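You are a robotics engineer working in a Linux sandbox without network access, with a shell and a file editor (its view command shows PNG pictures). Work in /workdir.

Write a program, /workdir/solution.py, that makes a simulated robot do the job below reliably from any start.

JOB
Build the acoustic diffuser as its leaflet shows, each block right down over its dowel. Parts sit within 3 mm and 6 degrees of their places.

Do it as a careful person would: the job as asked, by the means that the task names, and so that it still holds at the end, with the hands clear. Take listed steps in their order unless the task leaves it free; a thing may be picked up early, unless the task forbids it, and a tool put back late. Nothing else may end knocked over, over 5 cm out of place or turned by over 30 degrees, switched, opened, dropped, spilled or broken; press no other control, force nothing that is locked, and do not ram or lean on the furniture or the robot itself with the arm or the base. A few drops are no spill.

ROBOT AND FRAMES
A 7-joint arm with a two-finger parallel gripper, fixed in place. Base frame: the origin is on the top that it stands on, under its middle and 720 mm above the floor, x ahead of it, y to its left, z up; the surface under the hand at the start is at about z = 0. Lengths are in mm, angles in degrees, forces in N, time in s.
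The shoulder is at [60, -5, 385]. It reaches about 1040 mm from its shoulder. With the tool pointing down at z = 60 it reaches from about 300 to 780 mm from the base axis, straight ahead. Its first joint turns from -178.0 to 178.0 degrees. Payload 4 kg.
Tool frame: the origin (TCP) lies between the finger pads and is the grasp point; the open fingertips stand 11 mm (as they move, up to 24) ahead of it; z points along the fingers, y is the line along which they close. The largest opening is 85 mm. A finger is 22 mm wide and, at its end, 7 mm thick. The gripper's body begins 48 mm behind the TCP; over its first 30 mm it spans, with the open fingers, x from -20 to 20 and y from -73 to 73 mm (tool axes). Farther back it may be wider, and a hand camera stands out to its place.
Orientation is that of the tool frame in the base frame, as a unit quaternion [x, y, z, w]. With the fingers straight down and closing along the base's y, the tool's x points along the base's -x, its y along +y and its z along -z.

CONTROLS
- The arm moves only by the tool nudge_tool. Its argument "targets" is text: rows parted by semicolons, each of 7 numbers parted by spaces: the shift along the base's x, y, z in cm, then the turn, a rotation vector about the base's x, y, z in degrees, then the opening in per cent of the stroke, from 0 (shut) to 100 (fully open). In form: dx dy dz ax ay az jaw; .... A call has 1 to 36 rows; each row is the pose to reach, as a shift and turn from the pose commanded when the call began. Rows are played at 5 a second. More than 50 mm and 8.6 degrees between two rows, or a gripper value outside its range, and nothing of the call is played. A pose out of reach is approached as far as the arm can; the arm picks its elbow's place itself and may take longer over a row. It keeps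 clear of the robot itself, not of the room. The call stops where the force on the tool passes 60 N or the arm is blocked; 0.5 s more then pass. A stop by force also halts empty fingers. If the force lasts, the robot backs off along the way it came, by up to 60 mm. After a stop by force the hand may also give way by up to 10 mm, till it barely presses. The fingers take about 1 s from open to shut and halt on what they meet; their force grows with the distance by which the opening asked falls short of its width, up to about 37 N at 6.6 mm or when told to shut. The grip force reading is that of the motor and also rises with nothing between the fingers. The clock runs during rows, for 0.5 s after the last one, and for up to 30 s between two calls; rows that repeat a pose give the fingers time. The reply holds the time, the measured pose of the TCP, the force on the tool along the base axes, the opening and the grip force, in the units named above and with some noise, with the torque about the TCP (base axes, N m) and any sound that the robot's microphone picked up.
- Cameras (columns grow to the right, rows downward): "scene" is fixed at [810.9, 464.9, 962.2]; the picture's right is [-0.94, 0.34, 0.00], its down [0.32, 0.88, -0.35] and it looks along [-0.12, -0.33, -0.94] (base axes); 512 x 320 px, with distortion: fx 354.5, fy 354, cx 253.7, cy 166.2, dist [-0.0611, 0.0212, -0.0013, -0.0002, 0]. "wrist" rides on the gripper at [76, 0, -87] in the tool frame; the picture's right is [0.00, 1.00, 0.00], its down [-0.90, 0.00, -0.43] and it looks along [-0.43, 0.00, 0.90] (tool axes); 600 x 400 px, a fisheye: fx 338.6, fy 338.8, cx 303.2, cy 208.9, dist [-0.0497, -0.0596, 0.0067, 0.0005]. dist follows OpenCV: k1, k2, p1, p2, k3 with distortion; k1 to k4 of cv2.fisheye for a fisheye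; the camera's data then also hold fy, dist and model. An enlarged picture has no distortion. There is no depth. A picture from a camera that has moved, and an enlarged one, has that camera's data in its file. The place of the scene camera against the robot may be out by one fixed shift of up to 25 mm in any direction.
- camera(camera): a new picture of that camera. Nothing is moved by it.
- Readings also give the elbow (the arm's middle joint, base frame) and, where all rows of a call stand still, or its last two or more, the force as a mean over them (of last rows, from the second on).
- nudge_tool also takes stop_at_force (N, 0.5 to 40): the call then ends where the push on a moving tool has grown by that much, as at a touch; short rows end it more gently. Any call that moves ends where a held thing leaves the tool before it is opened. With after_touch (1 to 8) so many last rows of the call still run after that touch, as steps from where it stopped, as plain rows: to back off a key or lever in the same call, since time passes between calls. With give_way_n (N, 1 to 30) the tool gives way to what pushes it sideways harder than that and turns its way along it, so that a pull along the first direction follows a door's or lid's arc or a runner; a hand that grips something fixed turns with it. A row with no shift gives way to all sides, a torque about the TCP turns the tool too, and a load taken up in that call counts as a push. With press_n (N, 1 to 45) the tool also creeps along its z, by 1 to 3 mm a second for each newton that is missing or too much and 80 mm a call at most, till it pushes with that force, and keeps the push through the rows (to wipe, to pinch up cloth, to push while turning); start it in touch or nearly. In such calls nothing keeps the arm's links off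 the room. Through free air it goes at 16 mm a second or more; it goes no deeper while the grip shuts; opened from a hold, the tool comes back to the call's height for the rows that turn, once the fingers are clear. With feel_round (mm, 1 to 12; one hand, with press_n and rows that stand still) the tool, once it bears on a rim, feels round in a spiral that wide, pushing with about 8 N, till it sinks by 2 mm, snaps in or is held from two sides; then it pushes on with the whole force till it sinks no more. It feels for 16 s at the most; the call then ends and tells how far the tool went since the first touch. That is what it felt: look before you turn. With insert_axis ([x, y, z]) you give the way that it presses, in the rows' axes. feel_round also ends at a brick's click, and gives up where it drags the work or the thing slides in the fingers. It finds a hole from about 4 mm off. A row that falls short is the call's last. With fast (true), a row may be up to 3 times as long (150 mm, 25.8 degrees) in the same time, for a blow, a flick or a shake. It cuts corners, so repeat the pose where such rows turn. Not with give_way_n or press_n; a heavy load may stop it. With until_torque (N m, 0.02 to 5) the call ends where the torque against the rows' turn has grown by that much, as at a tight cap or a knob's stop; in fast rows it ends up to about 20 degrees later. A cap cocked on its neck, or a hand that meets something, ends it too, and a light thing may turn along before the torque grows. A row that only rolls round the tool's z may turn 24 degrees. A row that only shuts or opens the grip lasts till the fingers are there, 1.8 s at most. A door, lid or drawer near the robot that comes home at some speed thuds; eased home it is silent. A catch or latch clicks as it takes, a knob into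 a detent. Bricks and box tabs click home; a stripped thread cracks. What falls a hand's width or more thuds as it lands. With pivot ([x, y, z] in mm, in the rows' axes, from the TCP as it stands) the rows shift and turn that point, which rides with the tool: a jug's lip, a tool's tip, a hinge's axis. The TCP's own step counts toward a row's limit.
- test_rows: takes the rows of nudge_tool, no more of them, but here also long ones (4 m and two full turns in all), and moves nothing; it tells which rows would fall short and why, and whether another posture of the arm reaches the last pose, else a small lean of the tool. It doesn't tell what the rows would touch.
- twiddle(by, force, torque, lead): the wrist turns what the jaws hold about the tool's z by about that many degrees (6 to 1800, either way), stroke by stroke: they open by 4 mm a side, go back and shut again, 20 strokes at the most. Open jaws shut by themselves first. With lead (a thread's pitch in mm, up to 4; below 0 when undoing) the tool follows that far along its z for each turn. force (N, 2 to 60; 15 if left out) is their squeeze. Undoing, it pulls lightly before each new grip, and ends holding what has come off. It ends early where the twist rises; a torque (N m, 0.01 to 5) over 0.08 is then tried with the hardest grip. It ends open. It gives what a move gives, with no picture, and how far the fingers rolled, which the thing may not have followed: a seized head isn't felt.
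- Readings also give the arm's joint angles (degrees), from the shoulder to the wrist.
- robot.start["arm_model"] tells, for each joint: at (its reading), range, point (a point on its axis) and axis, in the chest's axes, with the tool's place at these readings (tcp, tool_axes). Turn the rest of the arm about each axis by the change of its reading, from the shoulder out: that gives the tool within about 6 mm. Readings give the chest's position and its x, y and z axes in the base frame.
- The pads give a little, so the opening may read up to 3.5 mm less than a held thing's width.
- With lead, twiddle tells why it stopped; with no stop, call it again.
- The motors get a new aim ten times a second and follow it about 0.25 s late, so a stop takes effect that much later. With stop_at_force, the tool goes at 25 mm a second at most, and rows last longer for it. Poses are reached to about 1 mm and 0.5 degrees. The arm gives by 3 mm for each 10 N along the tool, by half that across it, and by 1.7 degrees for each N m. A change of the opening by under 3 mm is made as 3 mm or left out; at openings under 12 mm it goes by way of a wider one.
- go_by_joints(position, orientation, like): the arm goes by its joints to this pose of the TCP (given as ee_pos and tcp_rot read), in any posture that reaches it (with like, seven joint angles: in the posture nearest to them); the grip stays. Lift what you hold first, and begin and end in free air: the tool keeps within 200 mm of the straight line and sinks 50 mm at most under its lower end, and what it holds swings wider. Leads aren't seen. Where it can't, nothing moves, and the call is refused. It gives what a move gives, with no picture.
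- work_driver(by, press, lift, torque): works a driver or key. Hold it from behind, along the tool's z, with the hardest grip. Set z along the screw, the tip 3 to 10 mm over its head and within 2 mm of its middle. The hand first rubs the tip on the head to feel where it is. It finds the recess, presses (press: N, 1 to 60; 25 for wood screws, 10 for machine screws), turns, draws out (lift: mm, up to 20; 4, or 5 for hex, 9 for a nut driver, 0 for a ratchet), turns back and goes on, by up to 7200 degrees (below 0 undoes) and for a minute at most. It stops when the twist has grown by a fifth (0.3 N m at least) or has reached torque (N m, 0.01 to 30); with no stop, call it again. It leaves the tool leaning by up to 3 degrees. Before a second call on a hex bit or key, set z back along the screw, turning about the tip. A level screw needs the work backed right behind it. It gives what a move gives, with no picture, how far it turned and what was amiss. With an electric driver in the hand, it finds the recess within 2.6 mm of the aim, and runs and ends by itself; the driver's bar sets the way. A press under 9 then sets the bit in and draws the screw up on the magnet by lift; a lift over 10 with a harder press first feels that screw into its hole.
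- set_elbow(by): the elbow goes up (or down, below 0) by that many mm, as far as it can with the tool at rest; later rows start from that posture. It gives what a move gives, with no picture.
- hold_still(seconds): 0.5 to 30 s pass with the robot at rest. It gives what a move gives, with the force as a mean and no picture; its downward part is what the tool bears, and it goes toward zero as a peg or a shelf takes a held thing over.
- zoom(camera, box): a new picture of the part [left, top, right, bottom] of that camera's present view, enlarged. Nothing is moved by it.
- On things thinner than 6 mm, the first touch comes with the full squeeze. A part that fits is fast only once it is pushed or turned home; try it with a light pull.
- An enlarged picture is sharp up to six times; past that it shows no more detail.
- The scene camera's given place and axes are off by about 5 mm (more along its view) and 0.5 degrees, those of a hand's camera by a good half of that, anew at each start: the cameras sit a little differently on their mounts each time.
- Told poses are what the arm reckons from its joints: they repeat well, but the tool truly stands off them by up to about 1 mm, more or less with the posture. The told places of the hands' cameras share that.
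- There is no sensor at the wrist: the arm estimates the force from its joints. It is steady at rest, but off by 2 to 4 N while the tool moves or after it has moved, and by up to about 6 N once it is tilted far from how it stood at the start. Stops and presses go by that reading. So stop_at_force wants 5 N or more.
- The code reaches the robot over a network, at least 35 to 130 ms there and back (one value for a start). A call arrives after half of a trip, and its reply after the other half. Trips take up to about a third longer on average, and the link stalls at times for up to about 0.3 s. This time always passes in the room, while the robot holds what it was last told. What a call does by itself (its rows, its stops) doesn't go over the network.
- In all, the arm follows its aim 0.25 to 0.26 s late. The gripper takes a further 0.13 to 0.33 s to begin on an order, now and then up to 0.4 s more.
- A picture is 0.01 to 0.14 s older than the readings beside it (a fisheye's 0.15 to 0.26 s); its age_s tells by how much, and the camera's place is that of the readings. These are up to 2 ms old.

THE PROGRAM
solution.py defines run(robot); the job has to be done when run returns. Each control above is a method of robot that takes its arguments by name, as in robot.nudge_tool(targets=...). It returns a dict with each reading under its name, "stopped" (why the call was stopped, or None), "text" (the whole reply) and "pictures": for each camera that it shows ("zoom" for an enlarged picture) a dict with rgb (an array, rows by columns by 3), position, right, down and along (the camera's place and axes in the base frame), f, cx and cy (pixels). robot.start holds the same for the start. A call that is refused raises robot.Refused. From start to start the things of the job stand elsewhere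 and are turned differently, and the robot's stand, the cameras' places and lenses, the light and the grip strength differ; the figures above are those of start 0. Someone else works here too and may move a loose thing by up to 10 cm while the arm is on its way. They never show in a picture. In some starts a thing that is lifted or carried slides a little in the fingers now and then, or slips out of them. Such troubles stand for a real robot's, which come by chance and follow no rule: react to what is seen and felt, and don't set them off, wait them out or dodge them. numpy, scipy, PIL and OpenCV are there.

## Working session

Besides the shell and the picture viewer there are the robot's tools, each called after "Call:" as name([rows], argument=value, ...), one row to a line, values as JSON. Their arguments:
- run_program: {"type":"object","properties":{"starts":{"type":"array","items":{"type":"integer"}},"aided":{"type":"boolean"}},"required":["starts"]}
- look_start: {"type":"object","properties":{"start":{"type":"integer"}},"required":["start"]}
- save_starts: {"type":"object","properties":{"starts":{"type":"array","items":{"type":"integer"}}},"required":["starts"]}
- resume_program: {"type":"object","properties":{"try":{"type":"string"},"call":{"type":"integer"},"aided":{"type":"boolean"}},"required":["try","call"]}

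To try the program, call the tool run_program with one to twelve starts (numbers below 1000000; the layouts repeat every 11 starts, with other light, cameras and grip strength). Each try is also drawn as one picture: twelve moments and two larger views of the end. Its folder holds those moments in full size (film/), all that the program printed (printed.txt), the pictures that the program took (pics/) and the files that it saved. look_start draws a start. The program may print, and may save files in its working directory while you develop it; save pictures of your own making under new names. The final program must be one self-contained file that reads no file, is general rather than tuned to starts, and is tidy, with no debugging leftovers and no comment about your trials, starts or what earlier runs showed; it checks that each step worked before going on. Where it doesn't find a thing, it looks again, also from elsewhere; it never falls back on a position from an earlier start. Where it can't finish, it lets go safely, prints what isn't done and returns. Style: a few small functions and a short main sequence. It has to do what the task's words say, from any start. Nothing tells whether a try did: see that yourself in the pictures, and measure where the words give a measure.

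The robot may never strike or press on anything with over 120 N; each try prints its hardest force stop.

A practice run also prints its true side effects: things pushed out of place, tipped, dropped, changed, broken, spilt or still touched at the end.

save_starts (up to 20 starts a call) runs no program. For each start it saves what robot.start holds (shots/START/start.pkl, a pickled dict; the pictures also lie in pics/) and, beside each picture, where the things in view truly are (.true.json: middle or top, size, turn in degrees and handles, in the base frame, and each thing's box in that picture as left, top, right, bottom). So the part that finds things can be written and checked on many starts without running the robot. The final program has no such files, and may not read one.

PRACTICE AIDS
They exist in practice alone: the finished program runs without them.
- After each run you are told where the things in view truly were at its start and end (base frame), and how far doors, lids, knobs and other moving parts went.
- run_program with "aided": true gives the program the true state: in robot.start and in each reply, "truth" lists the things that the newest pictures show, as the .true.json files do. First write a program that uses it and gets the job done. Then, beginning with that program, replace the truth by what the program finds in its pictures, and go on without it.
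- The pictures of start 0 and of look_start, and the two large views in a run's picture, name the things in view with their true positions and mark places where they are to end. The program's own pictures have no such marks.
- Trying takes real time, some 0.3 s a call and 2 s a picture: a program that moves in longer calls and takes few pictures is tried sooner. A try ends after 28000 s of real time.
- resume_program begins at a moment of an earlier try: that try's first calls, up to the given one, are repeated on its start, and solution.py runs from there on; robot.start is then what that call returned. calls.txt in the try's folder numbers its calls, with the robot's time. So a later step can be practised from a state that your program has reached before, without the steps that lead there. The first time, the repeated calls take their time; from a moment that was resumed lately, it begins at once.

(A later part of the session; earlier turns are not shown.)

Call:
run_program(starts=[200,201,202,203,204,205,206,207,208,209,210,211])

```text
start 200: the program ran to its end; ended at 482 s after 274 calls; force stops 0; side effects: none; picture: runs/032_start200/film.png
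truly, at the start (base frame, mm): diffuser board middle [734.0, 226.0, 17.0], turned 49.0 degrees; short diffuser block middle [686.0, 25.0, 15.0], turned -34.0 degrees; short diffuser block middle [645.0, 353.0, 15.0], turned -18.0 degrees; short diffuser block middle [877.0, -5.0, 15.0], turned 146.0 degrees; low diffuser block middle [593.0, 443.0, 28.0], turned -91.0 degrees; low diffuser block middle [723.0, -30.0, 28.0], turned 126.0 degrees; low diffuser block middle [501.0, 363.0, 28.0], turned -134.0 degrees; medium diffuser block middle [552.0, 286.0, 40.0], turned 101.0 degrees; medium diffuser block middle [809.0, -36.0, 40.0], turned 132.0 degrees; medium diffuser block middle [464.0, 217.0, 40.0], turned 178.0 degrees; tall diffuser block middle [621.0, 77.0, 53.0], turned 128.0 degrees; tall diffuser block middle [369.0, 263.0, 53.0], turned -53.0 degrees; tall diffuser block middle [768.0, -113.0, 53.0], turned -126.0 degrees; white jumper plug middle [445.0, 403.0, 7.0], turned 135.0 degrees; white jumper lead middle [351.0, 334.0, 3.0]; white jumper plug middle [420.0, 428.0, 7.0], turned 135.0 degrees
truly, at the end (base frame, mm): diffuser board middle [735.0, 227.0, 17.0], turned 49.0 degrees; short diffuser block middle [721.0, 163.0, 35.0], turned 49.0 degrees; short diffuser block middle [687.0, 243.0, 35.0], turned -41.0 degrees; short diffuser block middle [768.0, 277.0, 35.0], turned -131.0 degrees; low diffuser block middle [717.0, 217.0, 48.0], turned 139.0 degrees; low diffuser block middle [739.0, 302.0, 48.0], turned 139.0 degrees; low diffuser block middle [772.0, 222.0, 48.0], turned -41.0 degrees; medium diffuser block middle [743.0, 247.0, 60.0], turned 139.0 degrees; medium diffuser block middle [662.0, 214.0, 60.0], turned 139.0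 degrees; medium diffuser block middle [747.0, 192.0, 60.0], turned -131.0 degrees; tall diffuser block middle [798.0, 251.0, 73.0], turned 139.0 degrees; tall diffuser block middle [691.0, 188.0, 73.0], turned -131.0 degrees; tall diffuser block middle [713.0, 272.0, 73.0], turned -131.0 degrees

start 201: the program ran to its end; ended at 422 s after 266 calls; force stops 0; side effects: none; picture: runs/032_start201/film.png
truly, at the start (base frame, mm): diffuser board middle [637.0, 147.0, 17.0], turned 134.0 degrees; short diffuser block middle [764.0, 202.0, 15.0], turned 156.0 degrees; short diffuser block middle [733.0, 293.0, 15.0], turned -34.0 degrees; short diffuser block middle [841.0, 121.0, 15.0], turned 163.0 degrees; low diffuser block middle [747.0, 429.0, 28.0], turned 126.0 degrees; low diffuser block middle [734.0, 30.0, 28.0], turned 89.0 degrees; low diffuser block middle [455.0, 204.0, 28.0], turned 158.0 degrees; medium diffuser block middle [542.0, 284.0, 40.0], turned 137.0 degrees; medium diffuser block middle [786.0, -25.0, 40.0], turned 142.0 degrees; medium diffuser block middle [506.0, 239.0, 40.0], turned 138.0 degrees; tall diffuser block middle [673.0, -18.0, 53.0], turned 166.0 degrees; tall diffuser block middle [389.0, 275.0, 53.0], turned 116.0 degrees; tall diffuser block middle [725.0, -87.0, 53.0], turned 124.0 degrees; diffuser leaflet middle [466.0, -40.0, 133.0], turned 137.0 degrees; white jumper lead middle [351.0, 334.0, 3.0]; white jumper plug middle [445.0, 403.0, 7.0], turned 135.0 degrees
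truly, at the end (base frame, mm): diffuser board middle [637.0, 147.0, 17.0], turned 134.0 degrees; short diffuser block middle [700.0, 127.0, 35.0], turned 134.0 degrees; short diffuser block middle [590.0, 184.0, 35.0], turned -135.0 degrees; short diffuser block middle [617.0, 101.0, 35.0], turned -136.0 degrees; low diffuser block middle [562.0, 157.0, 48.0], turned 135.0 degrees; low diffuser block middle [646.0, 183.0, 48.0], turned 134.0 degrees; low diffuser block middle [645.0, 128.0, 48.0], turned 134.0 degrees; medium diffuser block middle [645.0, 73.0, 60.0], turned 44.0 degrees; medium diffuser block middle [673.0, 155.0, 60.0], turned 134.0 degrees; medium diffuser block middle [617.0, 156.0, 60.0], turned 134.0 degrees; tall diffuser block middle [590.0, 128.0, 73.0], turned -136.0 degrees; tall diffuser block middle [618.0, 211.0, 73.0], turned 134.0 degrees; tall diffuser block middle [672.0, 100.0, 73.0], turned 134.0 degrees; diffuser leaflet middle [466.0, -40.0, 133.0], turned 137.0 degrees

start 202: the program ran to its end; ended at 703 s after 344 calls; force stops 0; side effects: none; picture: runs/032_start202/film.png
truly, at the start (base frame, mm): diffuser board middle [602.0, 112.0, 17.0], turned 57.0 degrees; short diffuser block middle [804.0, 110.0, 15.0], turned 124.0 degrees; short diffuser block middle [694.0, 279.0, 15.0], turned -55.0 degrees; short diffuser block middle [855.0, -5.0, 15.0], turned 117.0 degrees; low diffuser block middle [670.0, 354.0, 28.0], turned 153.0 degrees; low diffuser block middle [746.0, 31.0, 28.0], turned 120.0 degrees; low diffuser block middle [511.0, 373.0, 28.0], turned 155.0 degrees; medium diffuser block middle [554.0, 272.0, 40.0], turned 147.0 degrees; medium diffuser block middle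 [773.0, -63.0, 40.0], turned -101.0 degrees; medium diffuser block middle [468.0, 175.0, 40.0], turned 148.0 degrees; tall diffuser block middle [648.0, -61.0, 53.0], turned 133.0 degrees; tall diffuser block middle [382.0, 257.0, 53.0], turned -83.0 degrees; tall diffuser block middle [700.0, -33.0, 53.0], turned 136.0 degrees; diffuser leaflet middle [432.0, -70.0, 133.0], turned 135.0 degrees
truly, at the end (base frame, mm): diffuser board middle [602.0, 112.0, 17.0], turned 57.0 degrees; short diffuser block middle [627.0, 166.0, 35.0], turned 148.0 degrees; short diffuser block middle [597.0, 46.0, 35.0], turned -123.0 degrees; short diffuser block middle [552.0, 121.0, 35.0], turned 58.0 degrees; low diffuser block middle [639.0, 112.0, 48.0], turned 58.0 degrees; low diffuser block middle [595.0, 187.0, 48.0], turned 57.0 degrees; low diffuser block middle [585.0, 100.0, 48.0], turned 58.0 degrees; medium diffuser block middle [531.0, 88.0, 60.0], turned 147.0 degrees; medium diffuser block middle [606.0, 133.0, 60.0], turned 148.0 degrees; medium diffuser block middle [618.0, 79.0, 60.0], turned 147.0 degrees; tall diffuser block middle [573.0, 154.0, 73.0], turned -33.0 degrees; tall diffuser block middle [564.0, 67.0, 73.0], turned -123.0 degrees; tall diffuser block middle [660.0, 145.0, 73.0], turned 147.0 degrees; diffuser leaflet middle [432.0, -70.0, 133.0], turned 135.0 degrees

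start 203: the program ran to its end; ended at 850 s after 441 calls; force stops 0; side effects: none; picture: runs/032_start203/film.png
truly, at the start (base frame, mm): diffuser board middle [669.0, -359.0, 17.0], turned -89.0 degrees; short diffuser block middle [595.0, -502.0, 15.0], turned 101.0 degrees; short diffuser block middle [631.0, -130.0, 15.0], turned 166.0 degrees; short diffuser block middle [676.0, -518.0, 15.0], turned 92.0 degrees; low diffuser block middle [491.0, -225.0, 28.0], turned 97.0 degrees; low diffuser block middle [429.0, -426.0, 28.0], turned 110.0 degrees; low diffuser block middle [569.0, -83.0, 28.0], turned 92.0 degrees; medium diffuser block middle [591.0, -211.0, 40.0], turned 114.0 degrees; medium diffuser block middle [553.0, -573.0, 40.0], turned 4.0 degrees; medium diffuser block middle [461.0, -328.0, 40.0], turned 28.0 degrees; tall diffuser block middle [478.0, -497.0, 53.0], turned 102.0 degrees; tall diffuser block middle [466.0, -75.0, 53.0], turned -108.0 degrees; tall diffuser block middle [437.0, -603.0, 53.0], turned 129.0 degrees; diffuser leaflet middle [269.0, -397.0, 133.0], turned 87.0 degrees
truly, at the end (base frame, mm): diffuser board middle [669.0, -359.0, 17.0], turned -89.0 degrees; short diffuser block middle [716.0, -339.0, 35.0], turned -179.0 degrees; short diffuser block middle [638.0, -300.0, 35.0], turned 90.0 degrees; short diffuser block middle [678.0, -418.0, 35.0], turned 90.0 degrees; low diffuser block middle [639.0, -379.0, 48.0], turned 0.0 degrees; low diffuser block middle [677.0, -339.0, 48.0], turned -179.0 degrees; low diffuser block middle [717.0, -417.0, 48.0], turned -180.0 degrees; medium diffuser block middle [638.0, -340.0, 60.0], turned -179.0 degrees; medium diffuser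 block middle [677.0, -379.0, 60.0], turned 91.0 degrees; medium diffuser block middle [716.0, -300.0, 60.0], turned 91.0 degrees; tall diffuser block middle [677.0, -301.0, 73.0], turned -179.0 degrees; tall diffuser block middle [717.0, -378.0, 73.0], turned -180.0 degrees; tall diffuser block middle [638.0, -418.0, 73.0], turned -180.0 degrees

start 204: the program ran to its end; ended at 446 s after 265 calls; force stops 0; side effects: none; picture: runs/032_start204/film.png
truly, at the start (base frame, mm): diffuser board middle [636.0, 178.0, 17.0], turned 50.0 degrees; short diffuser block middle [532.0, 362.0, 15.0], turned -163.0 degrees; short diffuser block middle [406.0, 315.0, 15.0], turned -112.0 degrees; short diffuser block middle [616.0, 376.0, 15.0], turned -142.0 degrees; low diffuser block middle [355.0, 75.0, 28.0], turned -112.0 degrees; low diffuser block middle [678.0, 333.0, 28.0], turned -126.0 degrees; low diffuser block middle [418.0, 26.0, 28.0], turned -168.0 degrees; medium diffuser block middle [421.0, 227.0, 40.0], turned -129.0 degrees; medium diffuser block middle [773.0, 378.0, 40.0], turned 70.0 degrees; medium diffuser block middle [531.0, 50.0, 40.0], turned 148.0 degrees; tall diffuser block middle [740.0, 287.0, 53.0], turned -129.0 degrees; tall diffuser block middle [484.0, -34.0, 53.0], turned 48.0 degrees; tall diffuser block middle [775.0, 239.0, 53.0], turned -140.0 degrees; diffuser leaflet middle [775.0, 24.0, 133.0], turned -137.0 degrees; white jumper lead middle [373.0, -73.0, 3.0]; white jumper plug middle [304.0, 21.0, 7.0], turned -135.0 degrees
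truly, at the end (base frame, mm): diffuser board middle [636.0, 178.0, 17.0], turned 50.0 degrees; short diffuser block middle [587.0, 193.0, 35.0], turned -130.0 degrees; short diffuser block middle [668.0, 228.0, 35.0], turned 139.0 degrees; short diffuser block middle [622.0, 113.0, 35.0], turned -40.0 degrees; low diffuser block middle [672.0, 173.0, 48.0], turned -130.0 degrees; low diffuser block middle [638.0, 253.0, 48.0], turned -130.0 degrees; low diffuser block middle [617.0, 168.0, 48.0], turned 140.0 degrees; medium diffuser block middle [562.0, 163.0, 60.0], turned -40.0 degrees; medium diffuser block middle [647.0, 143.0, 60.0], turned 50.0 degrees; medium diffuser block middle [642.0, 198.0, 60.0], turned 140.0 degrees; tall diffuser block middle [613.0, 223.0, 73.0], turned -130.0 degrees; tall diffuser block middle [698.0, 202.0, 73.0], turned 140.0 degrees; tall diffuser block middle [592.0, 138.0, 73.0], turned 140.0 degrees; diffuser leaflet middle [775.0, 24.0, 133.0], turned -137.0 degrees

start 205: the program ran to its end; ended at 482 s after 290 calls; force stops 0; side effects: none; picture: runs/032_start205/film.png
truly, at the start (base frame, mm): diffuser board middle [612.0, 119.0, 17.0], turned 151.0 degrees; short diffuser block middle [797.0, 230.0, 15.0], turned 150.0 degrees; short diffuser block middle [596.0, 354.0, 15.0], turned -38.0 degrees; short diffuser block middle [801.0, -24.0, 15.0], turned -10.0 degrees; low diffuser block middle [514.0, 344.0, 28.0], turned -129.0 degrees; low diffuser block middle [759.0, 29.0, 28.0], turned 65.0 degrees; low diffuser block middle [453.0, 310.0, 28.0], turned 128.0 degrees; medium diffuser block middle [677.0, 277.0, 40.0], turned 159.0 degrees; medium diffuser block middle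 [736.0, -113.0, 40.0], turned 98.0 degrees; medium diffuser block middle [479.0, 212.0, 40.0], turned -70.0 degrees; tall diffuser block middle [649.0, -77.0, 53.0], turned 126.0 degrees; tall diffuser block middle [414.0, 254.0, 53.0], turned -10.0 degrees; tall diffuser block middle [702.0, -15.0, 53.0], turned -175.0 degrees; diffuser leaflet middle [424.0, -54.0, 133.0], turned 135.0 degrees
truly, at the end (base frame, mm): diffuser board middle [612.0, 119.0, 17.0], turned 151.0 degrees; short diffuser block middle [679.0, 118.0, 35.0], turned 151.0 degrees; short diffuser block middle [607.0, 69.0, 35.0], turned -119.0 degrees; short diffuser block middle [557.0, 141.0, 35.0], turned 61.0 degrees; low diffuser block middle [610.0, 156.0, 48.0], turned 151.0 degrees; low diffuser block middle [626.0, 103.0, 48.0], turned 151.0 degrees; low diffuser block middle [538.0, 107.0, 48.0], turned 151.0 degrees; medium diffuser block middle [641.0, 50.0, 60.0], turned 151.0 degrees; medium diffuser block middle [592.0, 122.0, 60.0], turned 61.0 degrees; medium diffuser block middle [645.0, 137.0, 60.0], turned 151.0 degrees; tall diffuser block middle [576.0, 175.0, 73.0], turned 61.0 degrees; tall diffuser block middle [660.0, 84.0, 73.0], turned -29.0 degrees; tall diffuser block middle [573.0, 88.0, 73.0], turned -119.0 degrees; diffuser leaflet middle [424.0, -54.0, 133.0], turned 135.0 degrees

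start 206: the program ran to its end; ended at 498 s after 282 calls; force stops 0; side effects: none; picture: runs/032_start206/film.png
truly, at the start (base frame, mm): diffuser board middle [679.0, 166.0, 17.0], turned 45.0 degrees; short diffuser block middle [847.0, 81.0, 15.0], turned 144.0 degrees; short diffuser block middle [703.0, 334.0, 15.0], turned -167.0 degrees; short diffuser block middle [833.0, -28.0, 15.0], turned 100.0 degrees; low diffuser block middle [605.0, 418.0, 28.0], turned 70.0 degrees; low diffuser block middle [729.0, 19.0, 28.0], turned -121.0 degrees; low diffuser block middle [537.0, 376.0, 28.0], turned 156.0 degrees; medium diffuser block middle [479.0, 112.0, 40.0], turned 158.0 degrees; medium diffuser block middle [749.0, -59.0, 40.0], turned 123.0 degrees; medium diffuser block middle [519.0, 258.0, 40.0], turned 120.0 degrees; tall diffuser block middle [639.0, -43.0, 53.0], turned 155.0 degrees; tall diffuser block middle [366.0, 198.0, 53.0], turned 162.0 degrees; tall diffuser block middle [721.0, -121.0, 53.0], turned 136.0 degrees; white jumper lead middle [351.0, 334.0, 3.0]; red jumper lead middle [293.0, 392.0, 3.0]; white jumper plug middle [420.0, 428.0, 7.0], turned 135.0 degrees
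truly, at the end (base frame, mm): diffuser board middle [679.0, 166.0, 17.0], turned 45.0 degrees; short diffuser block middle [660.0, 103.0, 35.0], turned -135.0 degrees; short diffuser block middle [715.0, 213.0, 35.0], turned 135.0 degrees; short diffuser block middle [632.0, 186.0, 35.0], turned 45.0 degrees; low diffuser block middle [660.0, 158.0, 48.0], turned -45.0 degrees; low diffuser block middle [687.0, 241.0, 48.0], turned -135.0 degrees; low diffuser block middle [715.0, 158.0, 48.0], turned 45.0 degrees; medium diffuser block middle [687.0, 186.0, 60.0], turned -135.0 degrees; medium diffuser block middle [687.0, 131.0, 60.0], turned 135.0 degrees; medium diffuser block middle [604.0, 158.0, 60.0], turned 135.0 degrees; tall diffuser block middle [632.0, 130.0, 73.0], turned 135.0 degrees; tall diffuser block middle [742.0, 186.0, 73.0], turned 135.0 degrees; tall diffuser block middle [660.0, 213.0, 73.0], turned -45.0 degrees; diffuser leaflet middle [423.0, -59.0, 133.0], turned 136.0 degrees

start 207: the program ran to its end; ended at 461 s after 285 calls; force stops 0; side effects: none; picture: runs/032_start207/film.png
truly, at the start (base frame, mm): diffuser board middle [705.0, 221.0, 17.0], turned 59.0 degrees; short diffuser block middle [690.0, 21.0, 15.0], turned 142.0 degrees; short diffuser block middle [532.0, 316.0, 15.0], turned 145.0 degrees; short diffuser block middle [844.0, 80.0, 15.0], turned 104.0 degrees; low diffuser block middle [489.0, 367.0, 28.0], turned 155.0 degrees; low diffuser block middle [589.0, 62.0, 28.0], turned 129.0 degrees; low diffuser block middle [436.0, 322.0, 28.0], turned -53.0 degrees; medium diffuser block middle [502.0, 221.0, 40.0], turned 113.0 degrees; medium diffuser block middle [788.0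, -28.0, 40.0], turned 125.0 degrees; medium diffuser block middle [488.0, 112.0, 40.0], turned -122.0 degrees; tall diffuser block middle [720.0, -68.0, 53.0], turned 147.0 degrees; tall diffuser block middle [343.0, 154.0, 53.0], turned -24.0 degrees; tall diffuser block middle [751.0, -139.0, 53.0], turned -170.0 degrees; white jumper lead middle [351.0, 334.0, 3.0]; white jumper plug middle [445.0, 403.0, 7.0], turned 135.0 degrees; white jumper plug middle [420.0, 428.0, 7.0], turned 135.0 degrees
truly, at the end (base frame, mm): diffuser board middle [705.0, 221.0, 17.0], turned 59.0 degrees; short diffuser block middle [655.0, 229.0, 35.0], turned 59.0 degrees; short diffuser block middle [702.0, 155.0, 35.0], turned -121.0 degrees; short diffuser block middle [729.0, 276.0, 35.0], turned 59.0 degrees; low diffuser block middle [696.0, 296.0, 48.0], turned -121.0 degrees; low diffuser block middle [742.0, 222.0, 48.0], turned -121.0 degrees; low diffuser block middle [689.0, 209.0, 48.0], turned -121.0 degrees; medium diffuser block middle [635.0, 196.0, 60.0], turned 149.0 degrees; medium diffuser block middle [722.0, 189.0, 60.0], turned 149.0 degrees; medium diffuser block middle [708.0, 243.0, 60.0], turned -121.0 degrees; tall diffuser block middle [668.0, 176.0, 73.0], turned 149.0 degrees; tall diffuser block middle [675.0, 262.0, 73.0], turned 59.0 degrees; tall diffuser block middle [762.0, 256.0, 73.0], turned -121.0 degrees

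start 208: the program ran to its end; ended at 439 s after 259 calls; force stops 0; side effects: none; picture: runs/032_start208/film.png
truly, at the start (base frame, mm): diffuser board middle [539.0, 238.0, 17.0], turned -151.0 degrees; short diffuser block middle [609.0, 408.0, 15.0], turned -140.0 degrees; short diffuser block middle [417.0, 125.0, 15.0], turned 131.0 degrees; short diffuser block middle [583.0, 465.0, 15.0], turned -121.0 degrees; low diffuser block middle [346.0, 101.0, 28.0], turned -128.0 degrees; low diffuser block middle [702.0, 333.0, 28.0], turned -32.0 degrees; low diffuser block middle [441.0, 64.0, 28.0], turned -151.0 degrees; medium diffuser block middle [604.0, 89.0, 40.0], turned -142.0 degrees; medium diffuser block middle [750.0, 388.0, 40.0], turned -96.0 degrees; medium diffuser block middle [555.0, 22.0, 40.0], turned 154.0 degrees; tall diffuser block middle [716.0, 162.0, 53.0], turned -146.0 degrees; tall diffuser block middle [483.0, 2.0, 53.0], turned 111.0 degrees; tall diffuser block middle [779.0, 316.0, 53.0], turned -149.0 degrees; diffuser leaflet middle [808.0, 34.0, 133.0], turned -135.0 degrees; white jumper plug middle [304.0, 21.0, 7.0], turned -135.0 degrees; white jumper lead middle [373.0, -73.0, 3.0]
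truly, at the end (base frame, mm): diffuser board middle [539.0, 238.0, 17.0], turned -151.0 degrees; short diffuser block middle [492.0, 203.0, 35.0], turned -151.0 degrees; short diffuser block middle [579.0, 207.0, 35.0], turned 29.0 degrees; short diffuser block middle [575.0, 294.0, 35.0], turned -61.0 degrees; low diffuser block middle [507.0, 256.0, 48.0], turned -61.0 degrees; low diffuser block middle [560.0, 240.0, 48.0], turned 29.0 degrees; low diffuser block middle [510.0, 169.0, 48.0], turned 119.0 degrees; medium diffuser block middle [613.0, 225.0, 60.0], turned -151.0 degrees; medium diffuser block middle [526.0, 222.0, 60.0], turned -61.0 degrees; medium diffuser block middle [541.0, 275.0, 60.0], turned -151.0 degrees; tall diffuser block middle [545.0, 187.0, 73.0], turned -151.0 degrees; tall diffuser block middle [473.0, 237.0, 73.0], turned 119.0 degrees; tall diffuser block middle [594.0, 260.0, 73.0], turned 119.0 degrees; diffuser leaflet middle [808.0, 34.0, 133.0], turned -135.0 degrees

start 209: the program ran to its end; ended at 479 s after 289 calls; force stops 0; side effects: none; picture: runs/032_start209/film.png
truly, at the start (base frame, mm): diffuser board middle [737.0, 255.0, 17.0], turned 134.0 degrees; short diffuser block middle [821.0, 116.0, 15.0], turned 118.0 degrees; short diffuser block middle [535.0, 276.0, 15.0], turned -139.0 degrees; short diffuser block middle [846.0, 48.0, 15.0], turned 115.0 degrees; low diffuser block middle [637.0, 366.0, 28.0], turned 48.0 degrees; low diffuser block middle [704.0, 109.0, 28.0], turned 151.0 degrees; low diffuser block middle [468.0, 324.0, 28.0], turned 148.0 degrees; medium diffuser block middle [491.0, 190.0, 40.0], turned -54.0 degrees; medium diffuser block middle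 [782.0, -31.0, 40.0], turned -92.0 degrees; medium diffuser block middle [373.0, 168.0, 40.0], turned 22.0 degrees; tall diffuser block middle [615.0, 52.0, 53.0], turned 159.0 degrees; tall diffuser block middle [355.0, 248.0, 53.0], turned -175.0 degrees; tall diffuser block middle [704.0, -57.0, 53.0], turned 148.0 degrees; diffuser leaflet middle [495.0, -79.0, 133.0], turned 128.0 degrees
truly, at the end (base frame, mm): diffuser board middle [738.0, 255.0, 17.0], turned 134.0 degrees; short diffuser block middle [718.0, 208.0, 35.0], turned -136.0 degrees; short diffuser block middle [801.0, 235.0, 35.0], turned -46.0 degrees; short diffuser block middle [691.0, 292.0, 35.0], turned 135.0 degrees; low diffuser block middle [746.0, 236.0, 48.0], turned 135.0 degrees; low diffuser block middle [746.0, 291.0, 48.0], turned 134.0 degrees; low diffuser block middle [663.0, 264.0, 48.0], turned 135.0 degrees; medium diffuser block middle [718.0, 264.0, 60.0], turned -45.0 degrees; medium diffuser block middle [745.0, 180.0, 60.0], turned -45.0 degrees; medium diffuser block middle [773.0, 263.0, 60.0], turned 134.0 degrees; tall diffuser block middle [719.0, 319.0, 73.0], turned -136.0 degrees; tall diffuser block middle [773.0, 208.0, 73.0], turned -135.0 degrees; tall diffuser block middle [691.0, 236.0, 73.0], turned -136.0 degrees

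start 210: the program ran to its end; ended at 518 s after 292 calls; force stops 0; side effects: none; picture: runs/032_start210/film.png
truly, at the start (base frame, mm): diffuser board middle [649.0, 157.0, 17.0], turned 46.0 degrees; short diffuser block middle [804.0, 203.0, 15.0], turned -31.0 degrees; short diffuser block middle [686.0, 318.0, 15.0], turned 164.0 degrees; short diffuser block middle [856.0, 74.0, 15.0], turned 173.0 degrees; low diffuser block middle [528.0, 228.0, 28.0], turned 175.0 degrees; low diffuser block middle [750.0, 38.0, 28.0], turned -47.0 degrees; low diffuser block middle [457.0, 318.0, 28.0], turned 99.0 degrees; medium diffuser block middle [508.0, 89.0, 40.0], turned 127.0 degrees; medium diffuser block middle [793.0, -60.0, 40.0], turned -95.0 degrees; medium diffuser block middle [397.0, 272.0, 40.0], turned 11.0 degrees; tall diffuser block middle [685.0, -21.0, 53.0], turned 168.0 degrees; tall diffuser block middle [343.0, 104.0, 53.0], turned -87.0 degrees; tall diffuser block middle [712.0, -127.0, 53.0], turned 120.0 degrees; white jumper lead middle [351.0, 334.0, 3.0]; red jumper lead middle [293.0, 392.0, 3.0]; white jumper plug middle [445.0, 403.0, 7.0], turned 135.0 degrees
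truly, at the end (base frame, mm): diffuser board middle [649.0, 157.0, 17.0], turned 46.0 degrees; short diffuser block middle [630.0, 94.0, 35.0], turned -44.0 degrees; short diffuser block middle [602.0, 176.0, 35.0], turned 136.0 degrees; short diffuser block middle [684.0, 205.0, 35.0], turned -134.0 degrees; low diffuser block middle [629.0, 149.0, 48.0], turned 136.0 degrees; low diffuser block middle [656.0, 232.0, 48.0], turned 46.0 degrees; low diffuser block middle [684.0, 150.0, 48.0], turned 46.0 degrees; medium diffuser block middle [574.0, 149.0, 60.0], turned 136.0 degrees; medium diffuser block middle [657.0, 122.0, 60.0], turned -44.0 degrees; medium diffuser block middle [657.0, 177.0, 60.0], turned 46.0 degrees; tall diffuser block middle [712.0, 178.0, 73.0], turned -134.0 degrees; tall diffuser block middle [629.0, 204.0, 73.0], turned 136.0 degrees; tall diffuser block middle [602.0, 121.0, 73.0], turned 46.0 degrees; diffuser leaflet middle [485.0, -122.0, 133.0], turned 136.0 degrees

start 211: the program ran to its end; ended at 598 s after 318 calls; force stops 0; side effects: none; picture: runs/032_start211/film.png
truly, at the start (base frame, mm): diffuser board middle [734.0, 226.0, 17.0], turned 49.0 degrees; short diffuser block middle [686.0, 25.0, 15.0], turned -34.0 degrees; short diffuser block middle [645.0, 353.0, 15.0], turned -18.0 degrees; short diffuser block middle [877.0, -5.0, 15.0], turned 146.0 degrees; low diffuser block middle [593.0, 443.0, 28.0], turned -91.0 degrees; low diffuser block middle [723.0, -30.0, 28.0], turned 126.0 degrees; low diffuser block middle [501.0, 363.0, 28.0], turned -134.0 degrees; medium diffuser block middle [552.0, 286.0, 40.0], turned 101.0 degrees; medium diffuser block middle [809.0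, -36.0, 40.0], turned 132.0 degrees; medium diffuser block middle [464.0, 217.0, 40.0], turned 178.0 degrees; tall diffuser block middle [621.0, 77.0, 53.0], turned 128.0 degrees; tall diffuser block middle [369.0, 263.0, 53.0], turned -53.0 degrees; tall diffuser block middle [768.0, -113.0, 53.0], turned -126.0 degrees; red jumper lead middle [293.0, 392.0, 3.0]; red jumper plug middle [362.0, 486.0, 7.0], turned 135.0 degrees; red jumper plug middle [387.0, 461.0, 7.0], turned 135.0 degrees
truly, at the end (base frame, mm): diffuser board middle [734.0, 226.0, 17.0], turned 49.0 degrees; short diffuser block middle [720.0, 161.0, 35.0], turned 49.0 degrees; short diffuser block middle [686.0, 242.0, 35.0], turned -41.0 degrees; short diffuser block middle [767.0, 276.0, 35.0], turned -131.0 degrees; low diffuser block middle [715.0, 216.0, 48.0], turned 139.0 degrees; low diffuser block middle [737.0, 301.0, 48.0], turned 139.0 degrees; low diffuser block middle [770.0, 221.0, 48.0], turned -41.0 degrees; medium diffuser block middle [661.0, 212.0, 60.0], turned 139.0 degrees; medium diffuser block middle [745.0, 191.0, 60.0], turned 49.0 degrees; medium diffuser block middle [741.0, 246.0, 60.0], turned -131.0 degrees; tall diffuser block middle [796.0, 250.0, 73.0], turned 139.0 degrees; tall diffuser block middle [690.0, 187.0, 73.0], turned -131.0 degrees; tall diffuser block middle [712.0, 271.0, 73.0], turned -131.0 degrees
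```

```bash
cd /workdir && md5sum solution.py tmp/solution_v4_clean.py && wc -l solution.py && for d in runs/032_*; do echo "$d: printed=$(wc -c < $d/printed.txt) calls=$(wc -l < $d/calls.txt)"; done; cat dev/sheet.py
```

```text
2b84679aa41b2539c5d9aa9b420688a8  solution.py
2b84679aa41b2539c5d9aa9b420688a8  tmp/solution_v4_clean.py
1492 solution.py
runs/032_start200: printed=0 calls=274
runs/032_start201: printed=0 calls=266
runs/032_start202: printed=0 calls=344
runs/032_start203: printed=0 calls=441
runs/032_start204: printed=0 calls=265
runs/032_start205: printed=0 calls=290
runs/032_start206: printed=0 calls=282
runs/032_start207: printed=0 calls=285
runs/032_start208: printed=0 calls=259
runs/032_start209: printed=0 calls=289
runs/032_start210: printed=0 calls=292
runs/032_start211: printed=0 calls=318
import sys,glob,cv2,numpy as np,os
run,a,b=sys.argv[1],int(sys.argv[2]),int(sys.argv[3]); step=int(sys.argv[4]) if len(sys.argv)>4 else 1
calls=[l.split() for l in open(f'/workdir/runs/{run}/calls.txt') if l.split()[-1]=='zoom']
fs=sorted(glob.glob(f'/workdir/runs/{run}/pics/*zoom.png'))
sel=[(c,f) for c,f in zip(calls,fs) if a<=int(c[0])<=b][::step]
S=int(os.environ.get("S",230)); cols=1610//S; tiles=[]
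for c,f in sel:
    im=cv2.imread(f); k=S/max(im.shape[:2]); im=cv2.resize(im,None,fx=k,fy=k,interpolation=cv2.INTER_AREA)
    t=np.zeros((S,S,3),np.uint8); t[:im.shape[0],:im.shape[1]]=im[:S,:S]
    cv2.putText(t,f'{c[0]} {float(c[1]):.0f}s',(3,15),0,0.5,(0,255,255),1,cv2.LINE_AA); tiles.append(t)
tiles+= [np.zeros((S,S,3),np.uint8)]*(-len(tiles)%cols)
cv2.imwrite('/workdir/tmp/a.png',np.vstack([np.hstack(tiles[i:i+cols]) for i in range(0,len(tiles),cols)])); print(len(calls),len(fs),len(sel))
```

```bash
cd /workdir && ls runs/032_start203 runs/032_start203/pics | head -40; head -60 runs/032_start203/calls.txt | cut -c1-200
```

```text
runs/032_start203:
calls.txt
film
film.png
pics
printed.txt
solution.py

runs/032_start203/pics:
000_scene.json
000_scene.png
000_wrist.json
000_wrist.png
001_zoom.json
001_zoom.png
006_zoom.json
006_zoom.png
007_zoom.json
007_zoom.png
010_zoom.json
010_zoom.png
011_zoom.json
011_zoom.png
013_zoom.json
013_zoom.png
014_zoom.json
014_zoom.png
018_zoom.json
018_zoom.png
020_zoom.json
020_zoom.png
025_zoom.json
025_zoom.png
028_zoom.json
028_zoom.png
030_zoom.json
030_zoom.png
035_zoom.json
035_zoom.png
041_zoom.json
1 0.1 s zoom
2 3.0 s nudge_tool
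3 4.0 s nudge_tool
4 9.1 s nudge_tool
5 9.3 s zoom
6 10.3 s zoom
7 14.2 s nudge_tool
8 14.2 s zoom
9 15.1 s zoom
10 19.0 s nudge_tool
11 19.1 s zoom
12 19.9 s zoom
13 31.8 s nudge_tool
14 31.9 s zoom
15 33.8 s nudge_tool
16 33.9 s zoom
17 35.5 s nudge_tool
18 39.1 s nudge_tool
19 40.8 s nudge_tool
20 40.8 s zoom
21 45.3 s nudge_tool
22 45.4 s zoom
23 46.7 s nudge_tool
24 46.8 s zoom
25 48.0 s nudge_tool
26 50.5 s nudge_tool
27 51.4 s nudge_tool
28 51.5 s zoom
29 52.7 s nudge_tool
30 55.3 s nudge_tool
31 56.9 s nudge_tool
32 58.0 s nudge_tool
33 58.1 s zoom
34 62.5 s nudge_tool
35 62.5 s zoom
36 64.3 s nudge_tool
37 64.4 s zoom
38 66.0 s nudge_tool
39 69.6 s nudge_tool
40 71.3 s nudge_tool
41 71.4 s zoom
42 75.6 s nudge_tool
43 75.7 s zoom
44 77.5 s nudge_tool
45 77.6 s zoom
46 78.8 s nudge_tool
47 79.8 s nudge_tool
48 83.0 s nudge_tool
49 84.6 s nudge_tool
50 85.7 s nudge_tool
51 85.8 s zoom
52 89.4 s nudge_tool
53 89.4 s zoom
54 91.1 s nudge_tool
55 91.2 s zoom
56 92.7 s nudge_tool
57 96.2 s nudge_tool
58 98.1 s nudge_tool
59 98.2 s zoom
60 101.2 s nudge_tool
```

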